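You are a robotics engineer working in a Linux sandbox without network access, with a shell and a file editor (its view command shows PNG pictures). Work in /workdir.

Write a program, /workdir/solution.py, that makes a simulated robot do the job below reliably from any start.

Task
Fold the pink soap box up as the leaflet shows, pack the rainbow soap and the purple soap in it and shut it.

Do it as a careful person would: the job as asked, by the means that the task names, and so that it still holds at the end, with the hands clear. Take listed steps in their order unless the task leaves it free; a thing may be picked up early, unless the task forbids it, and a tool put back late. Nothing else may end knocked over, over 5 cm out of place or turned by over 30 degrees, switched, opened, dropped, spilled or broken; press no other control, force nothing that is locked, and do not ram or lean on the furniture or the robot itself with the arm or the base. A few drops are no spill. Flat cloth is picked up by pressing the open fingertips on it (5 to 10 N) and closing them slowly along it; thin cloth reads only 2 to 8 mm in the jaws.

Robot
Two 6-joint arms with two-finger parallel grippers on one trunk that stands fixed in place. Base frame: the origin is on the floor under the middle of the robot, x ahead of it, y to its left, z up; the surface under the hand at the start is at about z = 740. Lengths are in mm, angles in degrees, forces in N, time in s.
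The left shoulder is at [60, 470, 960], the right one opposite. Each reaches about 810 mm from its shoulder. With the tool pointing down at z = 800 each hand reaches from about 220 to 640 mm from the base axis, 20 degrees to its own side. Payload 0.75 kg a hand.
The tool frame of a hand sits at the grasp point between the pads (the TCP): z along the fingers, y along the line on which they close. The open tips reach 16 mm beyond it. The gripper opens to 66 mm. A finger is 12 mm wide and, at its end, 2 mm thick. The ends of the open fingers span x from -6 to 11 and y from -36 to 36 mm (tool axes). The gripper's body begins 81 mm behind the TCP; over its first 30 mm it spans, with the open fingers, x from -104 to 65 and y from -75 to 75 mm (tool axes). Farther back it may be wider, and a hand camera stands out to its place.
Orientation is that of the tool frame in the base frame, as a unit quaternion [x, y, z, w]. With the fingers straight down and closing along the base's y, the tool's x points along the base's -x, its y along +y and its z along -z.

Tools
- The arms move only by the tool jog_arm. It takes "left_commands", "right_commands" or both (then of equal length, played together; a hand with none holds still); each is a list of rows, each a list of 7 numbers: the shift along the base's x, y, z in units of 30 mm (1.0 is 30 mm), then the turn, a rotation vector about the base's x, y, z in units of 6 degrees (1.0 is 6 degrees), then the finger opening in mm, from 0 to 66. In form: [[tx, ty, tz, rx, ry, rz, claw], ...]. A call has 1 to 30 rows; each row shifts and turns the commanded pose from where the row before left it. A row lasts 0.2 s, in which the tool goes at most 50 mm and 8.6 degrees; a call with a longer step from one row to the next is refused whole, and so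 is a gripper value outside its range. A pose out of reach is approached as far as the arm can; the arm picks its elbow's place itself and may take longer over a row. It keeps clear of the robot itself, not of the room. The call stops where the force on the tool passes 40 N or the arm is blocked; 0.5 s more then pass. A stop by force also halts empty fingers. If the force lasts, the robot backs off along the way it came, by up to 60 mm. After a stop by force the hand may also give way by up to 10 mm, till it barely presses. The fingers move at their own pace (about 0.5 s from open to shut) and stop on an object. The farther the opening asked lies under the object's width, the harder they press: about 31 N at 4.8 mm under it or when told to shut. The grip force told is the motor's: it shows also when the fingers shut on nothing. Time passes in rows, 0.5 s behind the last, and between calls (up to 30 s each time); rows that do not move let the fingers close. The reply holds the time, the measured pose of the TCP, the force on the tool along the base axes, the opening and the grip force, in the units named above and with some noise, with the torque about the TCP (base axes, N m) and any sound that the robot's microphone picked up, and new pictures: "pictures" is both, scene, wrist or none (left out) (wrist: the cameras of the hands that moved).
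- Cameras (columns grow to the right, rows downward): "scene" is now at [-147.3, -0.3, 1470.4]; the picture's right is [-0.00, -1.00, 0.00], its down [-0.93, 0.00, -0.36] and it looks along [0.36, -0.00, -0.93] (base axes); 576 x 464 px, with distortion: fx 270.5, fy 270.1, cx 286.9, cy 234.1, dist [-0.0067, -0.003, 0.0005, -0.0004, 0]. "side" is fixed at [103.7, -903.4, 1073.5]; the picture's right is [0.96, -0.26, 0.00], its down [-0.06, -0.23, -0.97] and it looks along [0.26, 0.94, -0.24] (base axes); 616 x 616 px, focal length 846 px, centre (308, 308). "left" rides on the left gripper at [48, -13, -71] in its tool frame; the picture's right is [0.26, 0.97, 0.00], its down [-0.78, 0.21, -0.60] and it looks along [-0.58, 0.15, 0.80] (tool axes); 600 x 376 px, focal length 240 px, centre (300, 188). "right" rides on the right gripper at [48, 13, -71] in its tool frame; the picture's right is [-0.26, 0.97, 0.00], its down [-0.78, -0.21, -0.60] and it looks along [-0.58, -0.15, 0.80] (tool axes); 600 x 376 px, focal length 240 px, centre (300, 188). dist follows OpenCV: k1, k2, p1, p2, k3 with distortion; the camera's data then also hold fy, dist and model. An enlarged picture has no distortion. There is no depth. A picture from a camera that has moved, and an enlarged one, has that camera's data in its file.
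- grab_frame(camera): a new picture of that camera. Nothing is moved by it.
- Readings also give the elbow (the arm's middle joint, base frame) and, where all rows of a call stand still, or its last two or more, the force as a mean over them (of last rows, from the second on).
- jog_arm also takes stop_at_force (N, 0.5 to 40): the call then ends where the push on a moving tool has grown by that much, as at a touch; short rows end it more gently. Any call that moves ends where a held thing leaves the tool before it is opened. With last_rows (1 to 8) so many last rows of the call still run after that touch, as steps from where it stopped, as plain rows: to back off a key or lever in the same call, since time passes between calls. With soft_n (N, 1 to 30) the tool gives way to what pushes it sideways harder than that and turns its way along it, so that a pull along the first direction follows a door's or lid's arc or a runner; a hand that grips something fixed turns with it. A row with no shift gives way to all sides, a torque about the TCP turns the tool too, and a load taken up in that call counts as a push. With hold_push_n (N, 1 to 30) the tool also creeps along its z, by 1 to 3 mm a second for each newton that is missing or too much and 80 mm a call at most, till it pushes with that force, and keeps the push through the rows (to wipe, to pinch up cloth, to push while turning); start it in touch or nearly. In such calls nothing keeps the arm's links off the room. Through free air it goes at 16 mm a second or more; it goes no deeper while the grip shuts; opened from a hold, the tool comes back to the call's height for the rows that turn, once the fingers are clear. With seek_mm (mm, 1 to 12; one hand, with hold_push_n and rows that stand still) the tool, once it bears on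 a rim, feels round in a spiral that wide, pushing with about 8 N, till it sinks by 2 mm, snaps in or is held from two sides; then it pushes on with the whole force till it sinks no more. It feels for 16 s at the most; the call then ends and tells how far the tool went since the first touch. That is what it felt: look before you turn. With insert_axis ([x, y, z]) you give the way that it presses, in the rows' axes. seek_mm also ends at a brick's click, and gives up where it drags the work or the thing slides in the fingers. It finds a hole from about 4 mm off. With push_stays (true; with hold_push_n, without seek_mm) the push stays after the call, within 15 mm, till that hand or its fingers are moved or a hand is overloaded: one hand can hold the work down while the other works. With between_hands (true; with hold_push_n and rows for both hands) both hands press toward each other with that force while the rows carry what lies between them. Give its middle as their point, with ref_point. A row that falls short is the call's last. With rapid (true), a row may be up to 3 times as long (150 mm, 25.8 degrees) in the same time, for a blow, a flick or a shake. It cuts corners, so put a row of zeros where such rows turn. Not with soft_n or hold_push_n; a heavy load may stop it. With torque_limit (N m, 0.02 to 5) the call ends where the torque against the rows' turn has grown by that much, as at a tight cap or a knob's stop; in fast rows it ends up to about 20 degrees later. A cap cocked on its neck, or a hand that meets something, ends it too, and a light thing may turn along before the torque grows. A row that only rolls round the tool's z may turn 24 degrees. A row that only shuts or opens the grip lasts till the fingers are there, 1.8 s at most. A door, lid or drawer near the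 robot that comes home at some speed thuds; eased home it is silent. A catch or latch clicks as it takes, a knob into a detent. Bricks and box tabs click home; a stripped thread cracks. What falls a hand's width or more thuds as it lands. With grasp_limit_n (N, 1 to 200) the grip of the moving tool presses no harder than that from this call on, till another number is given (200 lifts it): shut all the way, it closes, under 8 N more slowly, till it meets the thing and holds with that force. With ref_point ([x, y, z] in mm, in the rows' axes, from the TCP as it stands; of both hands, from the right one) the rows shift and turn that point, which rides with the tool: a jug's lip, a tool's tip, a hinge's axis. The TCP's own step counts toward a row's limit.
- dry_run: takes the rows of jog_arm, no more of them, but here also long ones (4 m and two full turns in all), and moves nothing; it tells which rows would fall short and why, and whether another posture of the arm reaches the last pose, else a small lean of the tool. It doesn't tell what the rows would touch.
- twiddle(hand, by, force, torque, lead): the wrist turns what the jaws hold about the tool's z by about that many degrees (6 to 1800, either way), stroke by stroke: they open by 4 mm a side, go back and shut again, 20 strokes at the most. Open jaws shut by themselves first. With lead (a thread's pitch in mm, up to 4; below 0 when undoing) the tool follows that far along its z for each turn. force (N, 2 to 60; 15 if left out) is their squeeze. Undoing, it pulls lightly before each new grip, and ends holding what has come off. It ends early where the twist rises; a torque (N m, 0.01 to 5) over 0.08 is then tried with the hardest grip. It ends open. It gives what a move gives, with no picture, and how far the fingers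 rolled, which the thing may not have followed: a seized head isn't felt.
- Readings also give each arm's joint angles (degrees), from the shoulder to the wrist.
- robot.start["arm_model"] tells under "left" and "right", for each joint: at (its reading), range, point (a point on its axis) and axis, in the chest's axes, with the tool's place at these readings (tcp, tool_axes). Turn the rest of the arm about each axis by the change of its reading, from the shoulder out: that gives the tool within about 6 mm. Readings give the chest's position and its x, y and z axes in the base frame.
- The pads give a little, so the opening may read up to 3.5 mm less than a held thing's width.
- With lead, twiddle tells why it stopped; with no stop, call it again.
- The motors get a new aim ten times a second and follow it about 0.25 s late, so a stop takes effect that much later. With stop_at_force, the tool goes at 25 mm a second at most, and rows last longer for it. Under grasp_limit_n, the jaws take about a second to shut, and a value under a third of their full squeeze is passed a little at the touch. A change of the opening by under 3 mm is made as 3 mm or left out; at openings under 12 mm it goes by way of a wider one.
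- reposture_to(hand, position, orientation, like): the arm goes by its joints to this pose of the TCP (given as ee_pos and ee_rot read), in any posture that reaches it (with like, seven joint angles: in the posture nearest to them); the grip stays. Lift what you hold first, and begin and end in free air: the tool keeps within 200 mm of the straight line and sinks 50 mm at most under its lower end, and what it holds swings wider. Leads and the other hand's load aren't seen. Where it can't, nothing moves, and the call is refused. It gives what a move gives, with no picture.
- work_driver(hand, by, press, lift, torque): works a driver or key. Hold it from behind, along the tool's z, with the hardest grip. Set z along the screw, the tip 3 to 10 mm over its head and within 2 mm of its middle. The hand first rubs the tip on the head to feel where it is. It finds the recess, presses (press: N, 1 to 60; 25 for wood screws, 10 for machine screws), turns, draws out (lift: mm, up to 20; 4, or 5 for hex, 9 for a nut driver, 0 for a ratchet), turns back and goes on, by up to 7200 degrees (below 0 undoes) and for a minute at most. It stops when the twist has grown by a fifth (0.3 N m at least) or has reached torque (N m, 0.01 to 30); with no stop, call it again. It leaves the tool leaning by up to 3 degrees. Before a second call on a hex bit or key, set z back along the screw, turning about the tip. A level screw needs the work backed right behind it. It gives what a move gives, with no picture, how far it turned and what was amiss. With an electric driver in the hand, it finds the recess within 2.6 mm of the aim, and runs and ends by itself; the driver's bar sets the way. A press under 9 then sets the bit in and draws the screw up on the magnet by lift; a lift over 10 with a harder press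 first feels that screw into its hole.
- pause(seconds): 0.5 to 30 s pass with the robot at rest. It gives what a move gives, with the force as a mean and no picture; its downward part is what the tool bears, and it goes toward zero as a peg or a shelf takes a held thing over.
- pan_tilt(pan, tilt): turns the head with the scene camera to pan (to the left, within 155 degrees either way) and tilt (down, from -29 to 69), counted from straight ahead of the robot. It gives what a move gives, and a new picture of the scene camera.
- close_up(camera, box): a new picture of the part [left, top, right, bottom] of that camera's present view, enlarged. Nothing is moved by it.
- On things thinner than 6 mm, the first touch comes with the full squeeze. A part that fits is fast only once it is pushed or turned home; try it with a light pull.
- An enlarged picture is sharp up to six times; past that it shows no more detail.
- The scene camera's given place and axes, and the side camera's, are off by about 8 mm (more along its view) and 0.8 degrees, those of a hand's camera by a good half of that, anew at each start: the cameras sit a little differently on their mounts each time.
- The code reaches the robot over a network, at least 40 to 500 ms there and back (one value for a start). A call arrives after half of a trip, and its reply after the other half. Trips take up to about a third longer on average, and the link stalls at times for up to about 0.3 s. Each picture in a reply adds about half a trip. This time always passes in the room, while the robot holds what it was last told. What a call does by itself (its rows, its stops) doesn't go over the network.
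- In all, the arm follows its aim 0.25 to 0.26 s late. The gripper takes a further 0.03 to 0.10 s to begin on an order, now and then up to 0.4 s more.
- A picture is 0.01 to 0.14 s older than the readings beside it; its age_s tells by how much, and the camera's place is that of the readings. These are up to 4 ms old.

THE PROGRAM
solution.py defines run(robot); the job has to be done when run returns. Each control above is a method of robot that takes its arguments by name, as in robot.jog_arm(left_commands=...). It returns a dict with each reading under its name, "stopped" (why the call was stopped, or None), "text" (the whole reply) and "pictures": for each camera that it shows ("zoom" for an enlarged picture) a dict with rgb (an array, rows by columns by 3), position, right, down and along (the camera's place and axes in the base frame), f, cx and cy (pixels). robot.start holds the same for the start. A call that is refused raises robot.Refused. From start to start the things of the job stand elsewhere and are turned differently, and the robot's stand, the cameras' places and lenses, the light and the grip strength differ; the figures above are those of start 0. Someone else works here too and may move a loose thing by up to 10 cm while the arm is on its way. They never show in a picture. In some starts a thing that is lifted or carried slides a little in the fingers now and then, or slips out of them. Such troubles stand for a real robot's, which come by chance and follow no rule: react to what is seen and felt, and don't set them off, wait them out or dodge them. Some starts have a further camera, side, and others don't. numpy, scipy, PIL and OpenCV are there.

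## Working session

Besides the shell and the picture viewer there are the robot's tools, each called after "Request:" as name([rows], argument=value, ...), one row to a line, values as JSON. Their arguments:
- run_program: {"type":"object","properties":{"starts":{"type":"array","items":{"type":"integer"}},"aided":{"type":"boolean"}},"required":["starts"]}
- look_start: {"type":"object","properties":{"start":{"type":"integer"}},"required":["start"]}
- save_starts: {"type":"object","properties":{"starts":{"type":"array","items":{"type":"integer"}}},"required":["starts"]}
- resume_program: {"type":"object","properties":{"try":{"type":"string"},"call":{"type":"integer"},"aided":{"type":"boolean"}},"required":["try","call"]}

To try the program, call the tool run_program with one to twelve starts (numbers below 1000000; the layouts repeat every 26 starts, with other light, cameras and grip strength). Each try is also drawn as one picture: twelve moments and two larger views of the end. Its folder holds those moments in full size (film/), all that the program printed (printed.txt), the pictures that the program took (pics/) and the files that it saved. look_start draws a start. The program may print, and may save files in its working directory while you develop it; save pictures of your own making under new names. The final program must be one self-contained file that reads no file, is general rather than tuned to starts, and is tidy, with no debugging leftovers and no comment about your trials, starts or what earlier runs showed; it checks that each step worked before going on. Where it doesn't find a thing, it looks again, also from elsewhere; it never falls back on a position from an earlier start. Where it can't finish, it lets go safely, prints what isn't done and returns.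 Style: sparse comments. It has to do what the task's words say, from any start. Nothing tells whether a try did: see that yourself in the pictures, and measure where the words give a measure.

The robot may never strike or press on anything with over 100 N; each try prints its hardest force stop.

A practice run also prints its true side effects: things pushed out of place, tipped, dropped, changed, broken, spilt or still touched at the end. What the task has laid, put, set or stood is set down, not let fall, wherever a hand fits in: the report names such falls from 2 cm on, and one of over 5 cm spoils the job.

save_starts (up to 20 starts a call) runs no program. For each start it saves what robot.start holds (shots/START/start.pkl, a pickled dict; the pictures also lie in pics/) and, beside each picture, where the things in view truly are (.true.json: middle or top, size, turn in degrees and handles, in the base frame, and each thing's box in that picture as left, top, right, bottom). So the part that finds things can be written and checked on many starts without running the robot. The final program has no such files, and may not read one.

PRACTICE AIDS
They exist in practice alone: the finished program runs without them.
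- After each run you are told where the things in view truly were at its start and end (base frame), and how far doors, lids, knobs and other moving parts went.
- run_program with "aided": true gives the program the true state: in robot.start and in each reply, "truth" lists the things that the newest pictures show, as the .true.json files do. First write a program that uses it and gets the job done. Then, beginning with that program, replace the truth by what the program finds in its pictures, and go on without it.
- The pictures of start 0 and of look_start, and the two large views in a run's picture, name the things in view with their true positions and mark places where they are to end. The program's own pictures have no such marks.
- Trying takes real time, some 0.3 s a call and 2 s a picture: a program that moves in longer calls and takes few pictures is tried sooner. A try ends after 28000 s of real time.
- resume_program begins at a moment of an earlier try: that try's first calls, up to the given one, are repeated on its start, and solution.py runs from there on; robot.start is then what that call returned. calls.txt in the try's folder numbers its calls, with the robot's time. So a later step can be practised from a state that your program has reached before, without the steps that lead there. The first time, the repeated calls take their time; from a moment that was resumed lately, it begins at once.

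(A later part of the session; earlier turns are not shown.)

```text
truly, parts that move: pink soap box back wall turns from 90 (shut) to 0 (open) degrees: -0 at the start, -0.1 to 0.4 on the way, 0.4 at the end; pink soap box lid turns from 90 (shut) to 0 (open) degrees: -0 at the start, -0.2 to 0.1 on the way, -0.2 at the end; pink soap box front wall turns from 90 (shut) to 0 (open) degrees: -0 at the start, -0.1 to 13.9 on the way, 0.3 at the end; pink soap box left side turns from 90 (shut) to 0 (open) degrees: 0 at the start, 0 to 141.2 on the way, 81.9 at the end; pink soap box left back ear turns from 90 (shut) to 0 (open) degrees: 0 at the start, -14.7 to 143.6 on the way, 84.4 at the end; pink soap box right side turns from 90 (shut) to 0 (open) degrees: 0 at the start, 0 to 137.6 on the way, 80.8 at the end; pink soap box right back ear turns from 90 (shut) to 0 (open) degrees: 0 at the start, -7.2 to 145 on the way, 85 at the end; pink soap box wall top turns from 90 (shut) to 0 (open) degrees: -0 at the start, -0 to 115.5 on the way, 65.8 at the end
QUIT ['measuring', 'left side', 'right side']

start 5: the program ran to its end; ended at 333 s after 168 calls; force stops 1, the hardest at 40 N; side effects: soap box is still touched; picture: runs/082_start5/film.png
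truly, at the start (base frame, mm): pink soap box middle [378.0, 115.0, 741.0], turned 32.0 degrees; rainbow soap middle [369.0, -202.0, 758.0], turned -69.0 degrees; pink soap box inside top [377.0, 117.0, 743.0], turned 32.0 degrees; purple soap middle [461.0, -175.0, 758.0], turned -76.0 degrees; pink soap box back wall middle [341.0, 174.0, 741.0], turned to -0.0 degrees (shut 90.0, open 0.0); pink soap box left back ear middle [253.0, 118.0, 741.0], turned to 0.0 degrees (shut 90.0, open 0.0); pink soap box left side middle [290.0, 60.0, 741.0], turned to 0.0 degrees (shut 90.0, open 0.0); pink soap box lid middle [307.0, 229.0, 741.0], turned to -0.0 degrees (shut 90.0, open 0.0); pink soap box front wall middle [415.0, 56.0, 741.0], turned to -0.0 degrees (shut 90.0, open 0.0); pink soap box left lid wing middle [226.0, 181.0, 741.0], turned to 0.0 degrees (shut 90.0, open 0.0); pink soap box left front ear middle [327.0, 0.0, 741.0], turned to 0.0 degrees (shut 90.0, open 0.0); pink soap box wall top middle [427.0, 38.0, 741.0], turned to -0.0 degrees (shut 90.0, open 0.0); soap board middle [415.0, -189.0, 743.0], turned -73.0 degrees; pink soap box right back ear middle [430.0, 229.0, 741.0], turned to 0.0 degrees (shut 90.0, open 0.0); pink soap box right side middle [467.0, 171.0, 741.0], turned to 0.0 degrees (shut 90.0, open 0.0); pink soap box inner wall middle [438.0, 20.0, 741.0], turned to -0.0 degrees (shut 90.0, open 0.0)
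truly, at the end (base frame, mm): pink soap box middle [386.0, 64.0, 741.0], turned 74.0 degrees; rainbow soap middle [369.0, -202.0, 758.0], turned -69.0 degrees; pink soap box inside top [384.0, 64.0, 743.0], turned 74.0 degrees; purple soap middle [461.0, -175.0, 758.0], turned -76.0 degrees; pink soap box left side middle [356.0, -37.0, 742.0], turned to 1.3 degrees (shut 90.0, open 0.0); pink soap box right side middle [411.0, 150.0, 759.0], turned to 79.5 degrees (shut 90.0, open 0.0); pink soap box right front ear middle [453.0, 115.0, 763.0], turned to 84.1 degrees (shut 90.0, open 0.0); pink soap box right back ear middle [357.0, 145.0, 763.0], turned to 84.4 degrees (shut 90.0, open 0.0); pink soap box left back ear middle [290.0, -17.0, 742.0], turned to 0.2 degrees (shut 90.0, open 0.0); pink soap box left front ear middle [423.0, -56.0, 742.0], turned to 0.4 degrees (shut 90.0, open 0.0); pink soap box front wall middle [453.0, 44.0, 742.0], turned to 0.5 degrees (shut 90.0, open 0.0); pink soap box back wall middle [319.0, 84.0, 742.0], turned to 0.1 degrees (shut 90.0, open 0.0); pink soap box wall top middle [473.0, 38.0, 742.0], turned to -0.0 degrees (shut 90.0, open 0.0); pink soap box inner wall middle [493.0, 32.0, 742.0], turned to -0.0 degrees (shut 90.0, open 0.0); pink soap box left lid wing middle [228.0, 12.0, 742.0], turned to 0.1 degrees (shut 90.0, open 0.0); pink soap box lid middle [257.0, 102.0, 742.0], turned to -0.1 degrees (shut 90.0, open 0.0)
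truly, parts that move: pink soap box back wall turns from 90 (shut) to 0 (open) degrees: -0 at the start, -0.4 to 0.4 on the way, 0.1 at the end; pink soap box left back ear turns from 90 (shut) to 0 (open) degrees: 0 at the start, 0 to 0.2 on the way, 0.2 at the end; pink soap box left side turns from 90 (shut) to 0 (open) degrees: 0 at the start, 0 to 16.9 on the way, 1.3 at the end; pink soap box lid turns from 90 (shut) to 0 (open) degrees: -0 at the start, -0.1 to 0.1 on the way, -0.1 at the end; pink soap box front wall turns from 90 (shut) to 0 (open) degrees: -0 at the start, -0 to 0.5 on the way, 0.5 at the end; pink soap box left lid wing turns from 90 (shut) to 0 (open) degrees: 0 at the start, 0 to 0.1 on the way, 0.1 at the end; pink soap box left front ear turns from 90 (shut) to 0 (open) degrees: 0 at the start, 0 to 0.4 on the way, 0.4 at the end; pink soap box wall top turns from 90 (shut) to 0 (open) degrees: -0 at the start, -0 to -0 on the way, -0 at the end
QUIT ['measuring', 'right side']
```

```bash
cd /workdir; for s in 25 20 10 16 22 3 18 0 13; do echo $s $(grep "TROUBLE" runs/082_start$s/log.txt | cut -c1-120); done; sed -n '/do front/,$p' runs/082_start10/log.txt | cut -c1-230
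```

```text
25 #351 TROUBLE the front wall doesn't stay |
20 #332 TROUBLE the front wall doesn't stay |
10 #327 TROUBLE the front wall doesn't stay |
16 #344 TROUBLE the front wall doesn't stay |
22 #387 TROUBLE the front wall doesn't stay |
3 #345 TROUBLE the front wall doesn't stay |
18 #360 TROUBLE the front wall doesn't stay |
0 #346 TROUBLE the front wall doesn't stay |
13 #391 TROUBLE the front wall doesn't stay |
#171 do front wall [342.9 122.4 163.5] 0.05 left [[-90 [0.0 40.0 -60.0 36.0 0.60]] [-90 [0.0 68.0 -60.0 36.0 0.60]]]
#173 locate left [[95 1.00] [93 1.00]] [-0.6  1. ] {}  |  err [-2.7  2.5 -0.8]
#175 locate right [[123 0.99] [120 0.99]] [ 0.  -1.7] {}  |  err [-2.7  0.8 -0.3]
#177 press right [  0.   0. -14.] [-0.7  1.7 13.4]
#178 press right [  0.    0.  -25.3] [ 5.9 10.6 24.3]
#179 press right [  0.    0.  -27.8] [ 1.3  5.6 26.3]
#181 locate left [[90 1.00] [90 1.00]] [-0.3 -0.6] {}  |  err [-3.   1.8 -0.9]
#183 table [ 7.  -0.2] [-8.1  8.1 18.2]
#185 press right [  0.9   3.1 -30.5] [-2.1 -1.2 28.3]
#186 press right [  1.5   4.8 -30.5] [ 2.1  1.7 32.5]
#186 pressed [-2.4  0.3] [-2.8 12.6 11.1] |  | [-3.1  8. ] 11 | [-4.2 13.3] 11 | [-5.5 18.5] 11 | [-7.4 24.7] 11 | [-10.5  30. ] 11 | [-14.   34.9] 11
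#194 pried [-14.   34.9] 35.1 |  {IW:13.9 WT:28.6 FW:9.3}
#199 [73 0 12] [72.   0.2] |  {IW:0.0 WT:10.3 FW:0.10} at [344. 119. 164.   0.]
#201 [71.5 8 8] [70.4  7.5] |  {IW:2.7 WT:14.9 FW:2.8}
#203 [70 15 3] [68.1 14.9] |  {IW:5.6 WT:19.8 FW:4.9}
#205 [66 23 -4] [63.7 23.2] |  {IW:10.4 WT:27.4}
#207 [60 27 -8] [55.4 28.5] |  {IW:13.3 WT:48.1 FW:0.60}
#209 [51 29 -6] [40.7 32.4] |  {WT:68.8 FW:2.8}
#211 [38 29 3] [30.5 31.8] |  {IW:9.9 WT:80.4 FW:7.7}
#213 [26 27 10] [18.7 30.2] |  {FW:8.7 WT:106}
#215 bent [18.7 30.2] |  {IW:8.3}
#219 locate left [[74 1.00] [76 1.00]] [-1.6 -1.3] {front wall:4.5 wall top:60.4} [[37573 4.5 60.4] [37538 7.9 56.3] [37573 6.7 57.8]] |  {IW:1.4 WT:61.1 FW:1.3} err [-3.6  3.6  0. ]
#221 swing 12.5 [-6.5  2.9] |  {IW:3.7 WT:88.6 FW:6.3}
#223 swing 26.4 [-10.2   4.6] |  {IW:0.80 FW:0.10 WT:61.1}
#225 swing 40.3 [-9.6  2.7] | 
#227 swing 54.2 [-8.4  0.2] | 
#229 swing 68.1 [-7.7 -1.1] | 
#231 swing 82.0 [-5.2 -2.2] | 
#233 swung [-5.2 -2.2] | 
#237 locate left [[74 1.00] [75 1.00]] [ 1.  -0.7] {front wall:3.5} [[38703 3.5] [38703 3.5]] |  err [-2.6  2.9  0.2]
#239 swing 11.5 [-6.3  2.6] |  {IW:3.7 WT:88.8 FW:4.5}
#241 swing 25.6 [-9.4  3.2] |  {IW:0.80 FW:0.10 WT:61.1}
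#243 swing 39.7 [-9.2  3.3] | 
#245 swing 53.8 [-8.1  0.7] | 
#247 swing 67.9 [-7.3 -1.4] | 
#249 swing 82.0 [-5.2 -2.6] | 
#251 swung [-5.2 -2.6] | 
#255 locate left [[88 0.99] [86 0.99]] [-0.1 -0.5] {front wall:3.1} [[39882 3.1] [39882 3.1]] |  err [-2.7  2.5  0.1]
#257 swing 11.1 [-6.1  2.7] |  {IW:3.6 WT:88.0 FW:5.6}
#259 swing 25.3 [-10.4   4.5] |  {IW:0.80 FW:-0.0 WT:61.1}
#261 swing 39.5 [-9.4  2.6] | 
#263 swing 53.7 [-8.6 -0.3] | 
#265 swing 67.8 [-6.9 -0.7] | 
#267 swing 82.0 [-5.  -2.5] | 
#269 swung [-5.  -2.5] |  at [344. 117. 163.   0.]
#273 locate left [[78 0.99] [77 0.99]] [ 0.1 -0.3] {front wall:3.0} [[39073 3.0] [39073 3.0]] |  err [-2.6  3.2  0.1]
#275 swing 11.0 [-6.1  1.9] |  {IW:3.7 WT:89.0 FW:4.2}
#277 swing 25.2 [-9.2  3.8] |  {IW:0.80 FW:0.10 WT:61.1}
#279 swing 39.4 [-10.   4.] | 
#281 swing 53.6 [-9.2  0.1] | 
#283 swing 67.8 [-7.8 -1.2] | 
#285 swing 82.0 [-5.6 -2.4] | 
#287 swung [-5.6 -2.4] | 
#291 locate left [[83 1.00] [82 1.00]] [ 0.  -0.2] {front wall:3.0} [[39518 3.0] [39518 3.0]] |  err [-2.6  3.   0.1]
#293 swing 11.0 [-6.5  2.2] |  {IW:3.7 WT:89.1 FW:5.1}
#295 swing 25.2 [-9.2  3.8] |  {IW:0.80 FW:0.0 WT:61.1}
#297 swing 39.4 [-9.4  3.1] | 
#299 swing 53.6 [-8.5  0.3] | 
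#301 swing 67.8 [-7.3 -0.7] | 
#303 swing 82.0 [-5.  -2.8] | 
#305 swung [-5.  -2.8] | 
#309 locate left [[79 0.99] [80 0.99]] [0.2 0. ] {front wall:3.2} [[38817 3.2] [38817 3.2]] |  err [-2.3  3.   0.1]
#311 swing 11.2 [-6.6  2.5] |  {IW:3.7 WT:88.9 FW:5.3}
#313 swing 25.3 [-9.9  4.3] |  {IW:0.90 FW:0.10 WT:61.1}
#315 swing 39.5 [-9.5  2.6] | 
#317 swing 53.7 [-8.9  0.4] | 
#319 swing 67.8 [-7.5 -0.6] | 
#321 swing 82.0 [-5.2 -2. ] | 
#323 swung [-5.2 -2. ] | 
#327 locate left [[79 1.00] [81 1.00]] [-0. -0.] {front wall:3.1} [[39080 3.1] [39080 3.1]] |  err [-2.4  3.   0.1]
#327 TROUBLE the front wall doesn't stay | 
#328 end t 627 real 986
```

```bash
cd /workdir && for s in 7 12 5; do echo == $s; tac runs/082_start$s/log.txt | sed '/ do /q' | tac | cut -c1-250; done
```

```text
== 7
#125 do left side [360.3  99.8  74.7] 0.63 right [[-90 [28.0 0.0 180 36.0 0.60]] [1 [18.0 0.0 180 36.0 0.60]] [1 [18.0 0.0 180 36.0 0.60]]]
#128 locate right [[142 0.95] [142 0.96]] [-2.2 -0.3] {}  |  err [-2.   1.5 -0.4]
#130 locate left [[110 1.00] [107 1.00]] [1.5 0.9] {}  |  err [-0.5  2.4 -0.7]
#132 press left [  0.   0. -14.] [-5.5  2.2 19.9]
#133 press left [  0.    0.  -20.6] [-2.   3.9 29.2]
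#134 locate right [[128 0.99] [126 0.99]] [ 0.4 -0. ] {}  |  err [-1.6  1.5 -0.4]
#136 table [7.3 1.1] [ -5.9 -12.7  17.5]
#138 press left [ -1.4  -5.  -20.6] [-4.4  7.2 29. ]
#139 STOP stopped in row 2 (right hand): the force on the tool passed its limit at 40 N (the reading True
#139 TROUBLE stopped in row 2 (right hand): the force on the tool passed its limit at 40 N (the readings are from after the stop); the commanded pose is now the measured one |  at [362. 100.  75.   0.]
#140 end t 410 real 686
== 12
#132 do right side [ 359.5  102.4 -101.3] 0.57 right [[-90 [-28.0 0.0 0.0 36.0 0.60]] [1 [-18.0 0.0 0.0 36.0 0.60]] [1 [-18.0 0.0 0.0 36.0 0.60]]]
#136 locate right [[140 1.00] [139 1.00]] [-0.2 -2.4] {}  |  err [ 6.3 -4.  -0.9]
#138 locate left [[61 1.00] [63 1.00]] [-2.   2.2] {}  |  err [ 4.4 -1.8 -1.2]
#140 press left [  0.   0. -14.] [-4.3  1.7 21. ]
#141 press left [  0.    0.  -20.1] [-1.9  1.2 26.6]
#142 press left [  0.    0.  -22.9] [-3.6  2.3 31.1]
#143 locate right [[107 0.97] [108 0.97]] [ 0.9 -0.2] {}  |  err [ 6.2 -3.2 -0.9]
#145 table [4.4 0.9] [-5.4 -7.8 15.6]
#147 press left [ -1.   -5.1 -22.9] [-6.7  9.7 30.9]
#148 press left [ -1.5  -7.9 -22.9] [-1.  12.3 30.5]
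#148 pressed [-4.4  1. ] [ -6.2 -22.5  15.8] |  | [-4.   0.3] 22 | [-4.1  0.7] 17 | [-3.9  1.2] 15 | [-3.8  1.9] 14 | [-3.8  2.4] 11 | [-3.7  2.9] 6 | [-3.7  5.1] 8 | [-3.7  5.6] 4 | [-3.7  7.2] 4 | [-4.1  7.9] 2 | [-13.6  26. ] -3
#161 pried [-13.6  26. ] 20.8 | 
#165 locate right [[104 1.00] [100 1.00]] [ 0.  -0.6] {right side:1.6}  |  err [ 6.2 -3.8 -0.9]
#167 table [6.6 0.7] [ -5.4 -10.4  17.1]
#169 press left [ -1.1  -5.7 -22.9] [-1.2  8.9 28.8]
#170 press left [ -1.7  -8.8 -22.9] [ 0.3 13.7 30. ]
#170 pressed [-5.   1.1] [ -7.8 -27.4  15.2] |  at [ 355.  103. -100.    0.] | [-4.8  0.3] 19 | [-4.8  0.8] 17 | [-4.9  1.1] 18 | [-4.7  1.4] 14 | [-4.5  1.9] 14 | [-4.3  2.9] 12 | [-4.4  3.5] 10 | [-4.4  4.6] 9 | [-3.8  5.4] 4 | [-3.9  6.1] 2 | [-4.
#185 pried [-24.7  51.4] 20.8 | 
#189 locate right [[96 0.99] [113 1.00]] [ 0.3 -0.3] {right side:1.3}  |  err [ 5.6 -4.1 -1.1]
#191 table [6.4 0.7] [-2.7 -4.8 14.8]
#193 press left [ -1.2  -6.4 -22.9] [-2.2 10.3 27.6]
#194 press left [ -1.9  -9.8 -22.9] [-0.3 13.7 29.9]
#194 pressed [-5.1  1.3] [-10.7 -31.6  13. ] |  | [-5.2  0.7] 26 | [-5.3  1.1] 26 | [-5.3  1.6] 25 | [-5.7  2.2] 18 | [-5.2  3.6] 17 | [-5.3  3.8] 15 | [-5.1  4.6] 11 | [-5.2  5.3] 7 | [-5.  7.] 6 | [-5.   7.5] 5 | [-5.7  9.8] 6 | [-5.7 11.3] 2 | [-6
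#210 pried [-26.7  51.8] 20.8 |  {RS:7.3}
#214 locate right [[104 0.95] [105 0.94]] [0.5 0.1] {right side:7.3}  |  err [ 5.1 -3.9 -1.1]
#216 table [6.7 0.8] [-4.2 -9.4 15.7]
#218 press left [ -1.4  -7.  -22.9] [-0.2  9.3 27.3]
#219 press left [ -2.1 -10.8 -22.9] [ 0.3 15.6 25.4]
#219 pressed [-6.2  1.5] [-11.1 -35.2  14.2] |  | [-7.7  0.8] 20 | [-8.   1.2] 21 | [-8.   1.5] 20 | [-26.6  29. ] 2
#225 pried [-26.6  29. ] 20.8 |  {RS:74.1}
#229 locate right [[77 1.00] [74 1.00]] [ 1.8 -0.3] {right side:39.7}  |  {RS:38.9} err [ 7.9 -4.3 -0.8]
#229 TROUBLE the right side doesn't stay up | 
#230 end t 500 real 812
== 5
#104 do left side [381.7  61.3  74.1] 0.49 right [[-90 [28.0 0.0 180 36.0 0.60]] [1 [18.0 0.0 180 36.0 0.60]] [1 [18.0 0.0 180 36.0 0.60]]]
#107 locate right [[168 1.00] [168 1.00]] [0.8 0.3] {}  |  err [2.6 2.7 0.9]
#109 locate left [[101 1.00] [99 1.00]] [-0.8  0.9] {}  |  err [1.7 3.5 0.5]
#111 press left [  0.   0. -14.] [-0.5  0.7 19.4]
#112 press left [  0.    0.  -21.5] [-0.1 -0.9 26. ]
#113 press left [  0.    0.  -24.7] [-0.7  0.1 29.8]
#114 locate right [[150 1.00] [151 1.00]] [ 1.4 -0.3] {}  |  err [2.9 3.4 0.8]
#116 table [6.1 1. ] [-6.2 -9.2 17. ]
#118 press left [ -1.5  -5.  -24.7] [-1.5  7.7 29.9]
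#119 press left [ -2.2  -7.7 -24.7] [ 3.5  9.5 30.8]
#119 pressed [-2.2  1.5] [-14.3 -28.5  15.3] |  | [-3.2  1.6] 30 | [-3.2  2. ] 25 | [-3.3  2.5] 21 | [-3.3  2.9] 18 | [-3.1  3.2] 17 | [-3.   3.7] 11 | [-2.8  4.3] 10 | [-2.8  5.3] 7 | [-2.6  6.2] 4 | [-2.7  7. ] 3 | [-2.8  8.8] 3 | [-2.9  9.7] 1 | [
#134 pried [-23.5  53.8] 20.8 |  at [382.  59.  73.   0.]
#138 locate right [[144 1.00] [140 1.00]] [0.1 2.5] {left side:0}  |  err [2.  4.9 1.1]
#140 table [4.1 1.4] [-3.7 -3.1 14.2]
#142 press left [ -1.6  -5.6 -24.7] [ 1.4  6.6 30.2]
#143 press left [ -2.5  -8.7 -24.7] [ 0.9 11.7 29.2]
#143 pressed [-2.2  1.8] [-14.  -30.2  20.4] |  | [-4.4  1.9] 20 | [-4.6  2.2] 17 | [-4.7  2.7] 18 | [-4.6  3. ] 15 | [-4.4  4.9] 13 | [-4.6  5.2] 10 | [-4.7  5.5] 10 | [-4.4  5.8] 10 | [-3.6  7.1] 6 | [-3.7  7.6] 4 | [-4. 10.] 3 | [-4.4 11. ] 4 | [-
#158 pried [-24.3  50.8] 20.8 |  at [384.  62.  73.   0.]
#162 locate right [[142 1.00] [136 1.00]] [2.  2.3] {left side:0.00}  |  err [2.1 4.1 1.2]
#164 table [6.8 1.2] [ -7.7 -10.1  17.9]
#166 press left [ -1.8  -6.3 -24.7] [ 2.5 12.9 30.9]
#167 STOP stopped in row 2 (right hand): the force on the tool passed its limit at 40 N (the reading True
#167 TROUBLE stopped in row 2 (right hand): the force on the tool passed its limit at 40 N (the readings are from after the stop); the commanded pose is now the measured one |  {LS:1.3} at [386.  64.  74.   0.]
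#168 end t 333 real 556
```

```bash
cd /workdir && for s in 25 20 10 16 22 3 18 0 13 7 12 5; do echo == $s; sed '/do front/,$d' runs/082_start$s/log.txt | grep " do \|table\|pressed\|pried" | cut -c1-200 | sed 's/\[\[-*90 .*//' | awk '{printf "%s%s", $0, ($2=="table"||$2=="do")?" ":"\n"}' | sed 's/ \+/ /g' | grep -v pried | cut -c1-260; done
```

```text
== 25
#67 do right side [353.5 38.9 52.3] 0.29 left #77 table [6.1 0. ] [-3.2 5.1 19.2] #80 pressed [-1.6 0.3] [ 5.8 17.3 13.8] | | [-2.2 3.4] 19 | [-2.5 5.9] 17 | [-3.1 8.1] 18 | [-4.3 12. ] 18 | [-6.2 16.5] 18 | [-9.7 22.4] 16
#128 do left side [421. 0.1 81. ] 0.39 right #142 table [6.5 1.1] [-7.2 -6.8 18.5] #145 pressed [-2.1 1.6] [-10.7 -24.9 18.3] | | [-1.3 -0.4] 21 | [-1.8 0.2] 18 | [-1.5 1.7] 20 | [-4.7 13.4] 23 | [-25.8 35.8] 14
== 20
#51 do left side [ 328.4 168.8 -145. ] 0.35 left #62 table [3.6 1. ] [-4.4 4.1 19.2] #66 pressed [-4. 1.2] [17.7 9.6 -2.3] | at [ 325. 167. -144. 0.] | [-5.4 6.3] 21 | [-5.5 8.7] 19 | [-6.1 11.5] 19 | [-7.1 15.1] 19 | [-8.2 17.5] 20 | [-10.8 21.9] 16
#120 do right side [ 364.5 81.7 -101.7] 0.56 right #132 table [ 7.6 -1.8] [-2.8 -5.8 11.5] #135 pressed [-4.9 -0.8] [ -9.3 -23.6 8.4] | | [-4.5 -1.6] 19 | [-4.8 -0.7] 17 | [-4.3 -0.6] 14 | [-9.8 17.1] 15 | [-22.8 31.3] 15
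== 10
#40 do left side [ 325.2 169.1 -147.3] 0.32 left #51 table [4.6 0.1] [-1.8 3.4 18.1] #55 pressed [-5.1 0.5] [15.5 10.2 -1.5] | at [ 326. 167. -147. 0.] | [-5.7 4.8] 19 | [-5.8 6.9] 20 | [-6.5 10.2] 20 | [-7.4 13.1] 18 | [-8.7 15.2] 18 | [-11. 20.2] 18
#108 do right side [380.8 41.1 -96.5] 0.46 right #121 table [4.8 0.1] [-1.1 -0.7 10.9] #124 pressed [-4.9 0.8] [ -4.8 -18.1 13.2] | | [-4.9 1.4] 19 | [-5.1 4.2] 21 | [-6.4 8.1] 18 | [-7.2 13.2] 19 | [-10.7 19.7] 18
== 16
#60 do right side [351.3 175.8 24.3] 0.57 left #71 table [4.9 0.4] [ 1.9 1.2 19.3] #74 pressed [-4.3 0.6] [25.9 3.9 -2.7] | at [357. 174. 25. 0.] | [-5.5 8.5] 19 | [-6.3 11.6] 20 | [-7.2 14.2] 21 | [-8.9 17.6] 20 | [-11. 21.3] 18
#123 do left side [ 359.4 138.7 -114.2] 1.1 left #136 table [4.1 0.6] [-4.5 2.9 17.3] #140 pressed [-3.2 0.5] [ 1.5 20. 16.8] | at [ 365. 134. -114. 0.] | [-4.6 5.9] 15 | [-5.4 8.6] 16 | [-6.5 12.6] 16 | [-7.7 15.4] 16 | [-9.8 20.4] 14
== 22
#64 do right side [308. 61.8 -70.3] 0.53 right #74 table [5.5 1.7] [ -7.4 -11.8 19. ] #79 pressed [-4. 2.1] [ -2.3 -25.8 15.3] | | [-3.9 0.5] 20 | [-4.4 3.8] 21 | [-5. 6.9] 18 | [-6.3 13.3] 19 | [-10.3 21.4] 17
#140 do left side [359.8 99.7 69.9] 0.63 right #152 table [5.7 1.7] [-3.9 -8.9 15.5] #156 pressed [-2.2 2.2] [-12.3 -28.6 18.6] | | [-1.7 0.4] 22 | [-2. 0.8] 21 | [-2.1 1.2] 22 | [-2.1 1.8] 18 | [-2. 2.2] 14 | [-1.7 2.3] 12 | [-1.3 2.7] 10 | [-1.3 3.3] 8 | [-1
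#178 table [6.5 1.6] [ -6. -13.4 18.3] #181 pressed [-3. 2.3] [-13.9 -30.4 13.9] | | [-7.9 8.8] 27 | [-25.5 26.4] 6
== 3
#53 do left side [ 356.4 177. -158. ] 0.58 left #64 table [4.9 1.2] [ 1.3 2. 19.5] #67 pressed [-2.1 0.9] [23.7 1.1 -0.8] | at [ 351. 174. -158. 0.] | [-3.9 8.3] 21 | [-4.4 10.3] 22 | [-5.3 13.7] 21 | [-6.6 16.8] 22 | [-8.2 19.9] 20
#120 do right side [340. 103.2 -97.2] 0.65 right #132 table [7.9 2. ] [-3.9 -9.2 16.4] #135 pressed [-1.5 2.2] [ -7.2 -28.6 18.7] | | [-0.8 0. ] 17 | [-0.9 0.4] 18 | [-0.8 0.6] 19 | [-0.7 1.2] 14 | [-0.7 1.8] 15 | [-0.5 3.3] 14 | [-0.5 4.2] 11 | [-0.4 5. ] 9 |
== 18
#60 do left side [ 300.1 195.8 -147.5] 0.52 left #71 table [4.6 0.6] [-2.2 3.2 20.1] #74 pressed [-3.6 -0.5] [20.6 6.6 -1.4] | | [-5.5 4.6] 20 | [-5.9 6.3] 19 | [-6.4 8.7] 20 | [-6.9 11.1] 19 | [-8.3 14.6] 18 | [-10.4 18.6] 18 | [-12.2 21.1] 17
#130 do right side [399.2 116.1 63.9] 0.78 left #143 table [5.6 0.9] [-3. 4.5 19.4] #148 pressed [-2. 0.8] [ 0.8 20.7 14.1] | {LBE:70.9} at [396. 114. 65. 0.] | [-3.6 3.9] 17 | [-4.5 6.6] 16 | [-4.9 8.9] 18 | [-6.8 13.5] 16 | [-10.2 18.8] 14 | [-15. 25.] 12
== 0
#60 do right side [315. -15.1 -56.5] 0.27 right #70 table [4.6 1.5] [-2.7 -3.8 13.4] #73 pressed [-0.9 1.7] [ 6.4 -18.5 12.9] | | [-2. 5.3] 17 | [-2.3 7. ] 19 | [-2.9 10.4] 17 | [-4.7 16.1] 18 | [-6.6 19.6] 17
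#133 do left side [376.7 18.9 82.5] 0.49 right #145 table [7.6 1.2] [-2.3 -5.3 15.2] #148 pressed [-3.3 1.5] [-11.3 -26.8 14.9] | | [-3.3 1.1] 19 | [-4. 3.] 18 | [-4.3 6.6] 19 | [-4.4 7.9] 19 | [-5.5 13.3] 18 | [-9. 19.8] 20
== 13
#74 do left side [ 297.9 196.1 -144.8] 0.52 left #84 table [4.5 0.4] [ 1.2 2.6 21.8] #88 pressed [-4.5 -0.3] [18. 7.6 -4.1] | | [-5.6 6.7] 18 | [-5.9 9.4] 18 | [-6.7 11.6] 18 | [-9. 16.9] 17 | [-10.3 19.5] 16
#143 do right side [357.3 103.6 59.6] 0.82 left #157 table [5.4 0.8] [-3.7 5.5 12.1] #160 pressed [-2.9 0.9] [ 5.1 16.9 13.1] | | [-4. 7.1] 17 | [-4.3 8.1] 17 | [-4.8 10.6] 18 | [-21.9 16.3] -1 | [-32.4 17.4] -1 | [-32.6 19. ] 0 | [-33.9 22. ] 1
#175 table [4.6 0.7] [ 0.1 1.9 21.5] #178 pressed [-3.2 1. ] [ 2.2 20.9 14.2] | | [-4.5 5.5] 19 | [-5.4 8.8] 19 | [-6.3 11.2] 18 | [-11.4 15.8] 12 | [-28.5 17.8] 5 | [-29.8 18.1] 4 | [-30.2 18.7] 3 | [-30.8 19.9] 4
== 7
#60 do right side [356.4 150.9 21.5] 0.37 left #72 table [ 4.4 -0.2] [-1.4 2.2 18.7] #76 pressed [-4.5 -1.1] [23.8 2.9 -1.3] | at [354. 151. 23. 0.] | [-5.6 6.8] 20 | [-6.3 8.7] 19 | [-6.6 10.4] 19 | [-7.4 13.4] 20 | [-9.5 17.7] 18 | [-13. 22.4] 18
#125 do left side [360.3 99.8 74.7] 0.63 right #136 table [7.3 1.1] [ -5.9 -12.7 17.5] 
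== 12
#65 do left side [ 364.5 168.5 -161.7] 0.55 left #76 table [4.5 1.5] [-1.4 3.3 20.3] #79 pressed [-3.9 2.2] [21.8 3.5 -1.3] | | [-5.7 8.5] 20 | [-6.1 10.2] 23 | [-7. 13.] 20 | [-7.8 14.9] 22 | [-8.7 17.9] 22 | [-10.7 22. ] 21
#132 do right side [ 359.5 102.4 -101.3] 0.57 right #145 table [4.4 0.9] [-5.4 -7.8 15.6] #148 pressed [-4.4 1. ] [ -6.2 -22.5 15.8] | | [-4. 0.3] 22 | [-4.1 0.7] 17 | [-3.9 1.2] 15 | [-3.8 1.9] 14 | [-3.8 2.4] 11 | [-3.7 2.9] 6 | [-3.7 5.1] 8 | [-3.7 5.6] 4 |
#167 table [6.6 0.7] [ -5.4 -10.4 17.1] #170 pressed [-5. 1.1] [ -7.8 -27.4 15.2] | at [ 355. 103. -100. 0.] | [-4.8 0.3] 19 | [-4.8 0.8] 17 | [-4.9 1.1] 18 | [-4.7 1.4] 14 | [-4.5 1.9] 14 | [-4.3 2.9] 12 | [-4.4 3.5] 10 | [-
#191 table [6.4 0.7] [-2.7 -4.8 14.8] #194 pressed [-5.1 1.3] [-10.7 -31.6 13. ] | | [-5.2 0.7] 26 | [-5.3 1.1] 26 | [-5.3 1.6] 25 | [-5.7 2.2] 18 | [-5.2 3.6] 17 | [-5.3 3.8] 15 | [-5.1 4.6] 11 | [-5.2 5.3] 7 | [-5. 7.] 6 | [
#216 table [6.7 0.8] [-4.2 -9.4 15.7] #219 pressed [-6.2 1.5] [-11.1 -35.2 14.2] | | [-7.7 0.8] 20 | [-8. 1.2] 21 | [-8. 1.5] 20 | [-26.6 29. ] 2
== 5
#38 do right side [379.3 117.3 32.8] 0.42 left #50 table [5.4 0.9] [ 0.3 1.9 20.5] #54 pressed [-4.6 0.6] [16.3 10. -3.1] | | [-5.4 4.8] 20 | [-5.5 7.4] 18 | [-6. 9.7] 21 | [-6.9 12.6] 20 | [-8.5 17.2] 19 | [-10.4 20.5] 19
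#104 do left side [381.7 61.3 74.1] 0.49 right #116 table [6.1 1. ] [-6.2 -9.2 17. ] #119 pressed [-2.2 1.5] [-14.3 -28.5 15.3] | | [-3.2 1.6] 30 | [-3.2 2. ] 25 | [-3.3 2.5] 21 | [-3.3 2.9] 18 | [-3.1 3.2] 17 | [-3. 3.7] 11 | [-2.8 4.3] 10 | [-2.8 5.3] 7 | [-
#140 table [4.1 1.4] [-3.7 -3.1 14.2] #143 pressed [-2.2 1.8] [-14. -30.2 20.4] | | [-4.4 1.9] 20 | [-4.6 2.2] 17 | [-4.7 2.7] 18 | [-4.6 3. ] 15 | [-4.4 4.9] 13 | [-4.6 5.2] 10 | [-4.7 5.5] 10 | [-4.4 5.8] 10 | [-3.6 7.1] 6 
#164 table [6.8 1.2] [ -7.7 -10.1 17.9] 
```

```bash
cd /workdir && ls runs/082_start12 | head -30; sed -n 146,152p runs/082_start12/calls.txt | cut -c1-400
```

```text
calls.txt
ck_left_side.pkl
ck_ready.pkl
film
film.png
log.txt
o0047.jpg
o0047.pkl
o0057.jpg
o0057.pkl
o0067.jpg
o0067.pkl
o0069.jpg
o0069.pkl
o0074.jpg
o0074.pkl
o0091.jpg
o0091.pkl
o0098.jpg
o0098.pkl
o0105.jpg
o0105.pkl
o0117.jpg
o0117.pkl
o0128.jpg
o0128.pkl
o0132.jpg
o0132.pkl
o0136.jpg
o0136.pkl
146 398.5 s jog_arm
147 399.7 s jog_arm
148 401.4 s jog_arm
149 401.7 s grab_frame
150 403.0 s jog_arm
151 404.0 s jog_arm
152 404.9 s jog_arm
```

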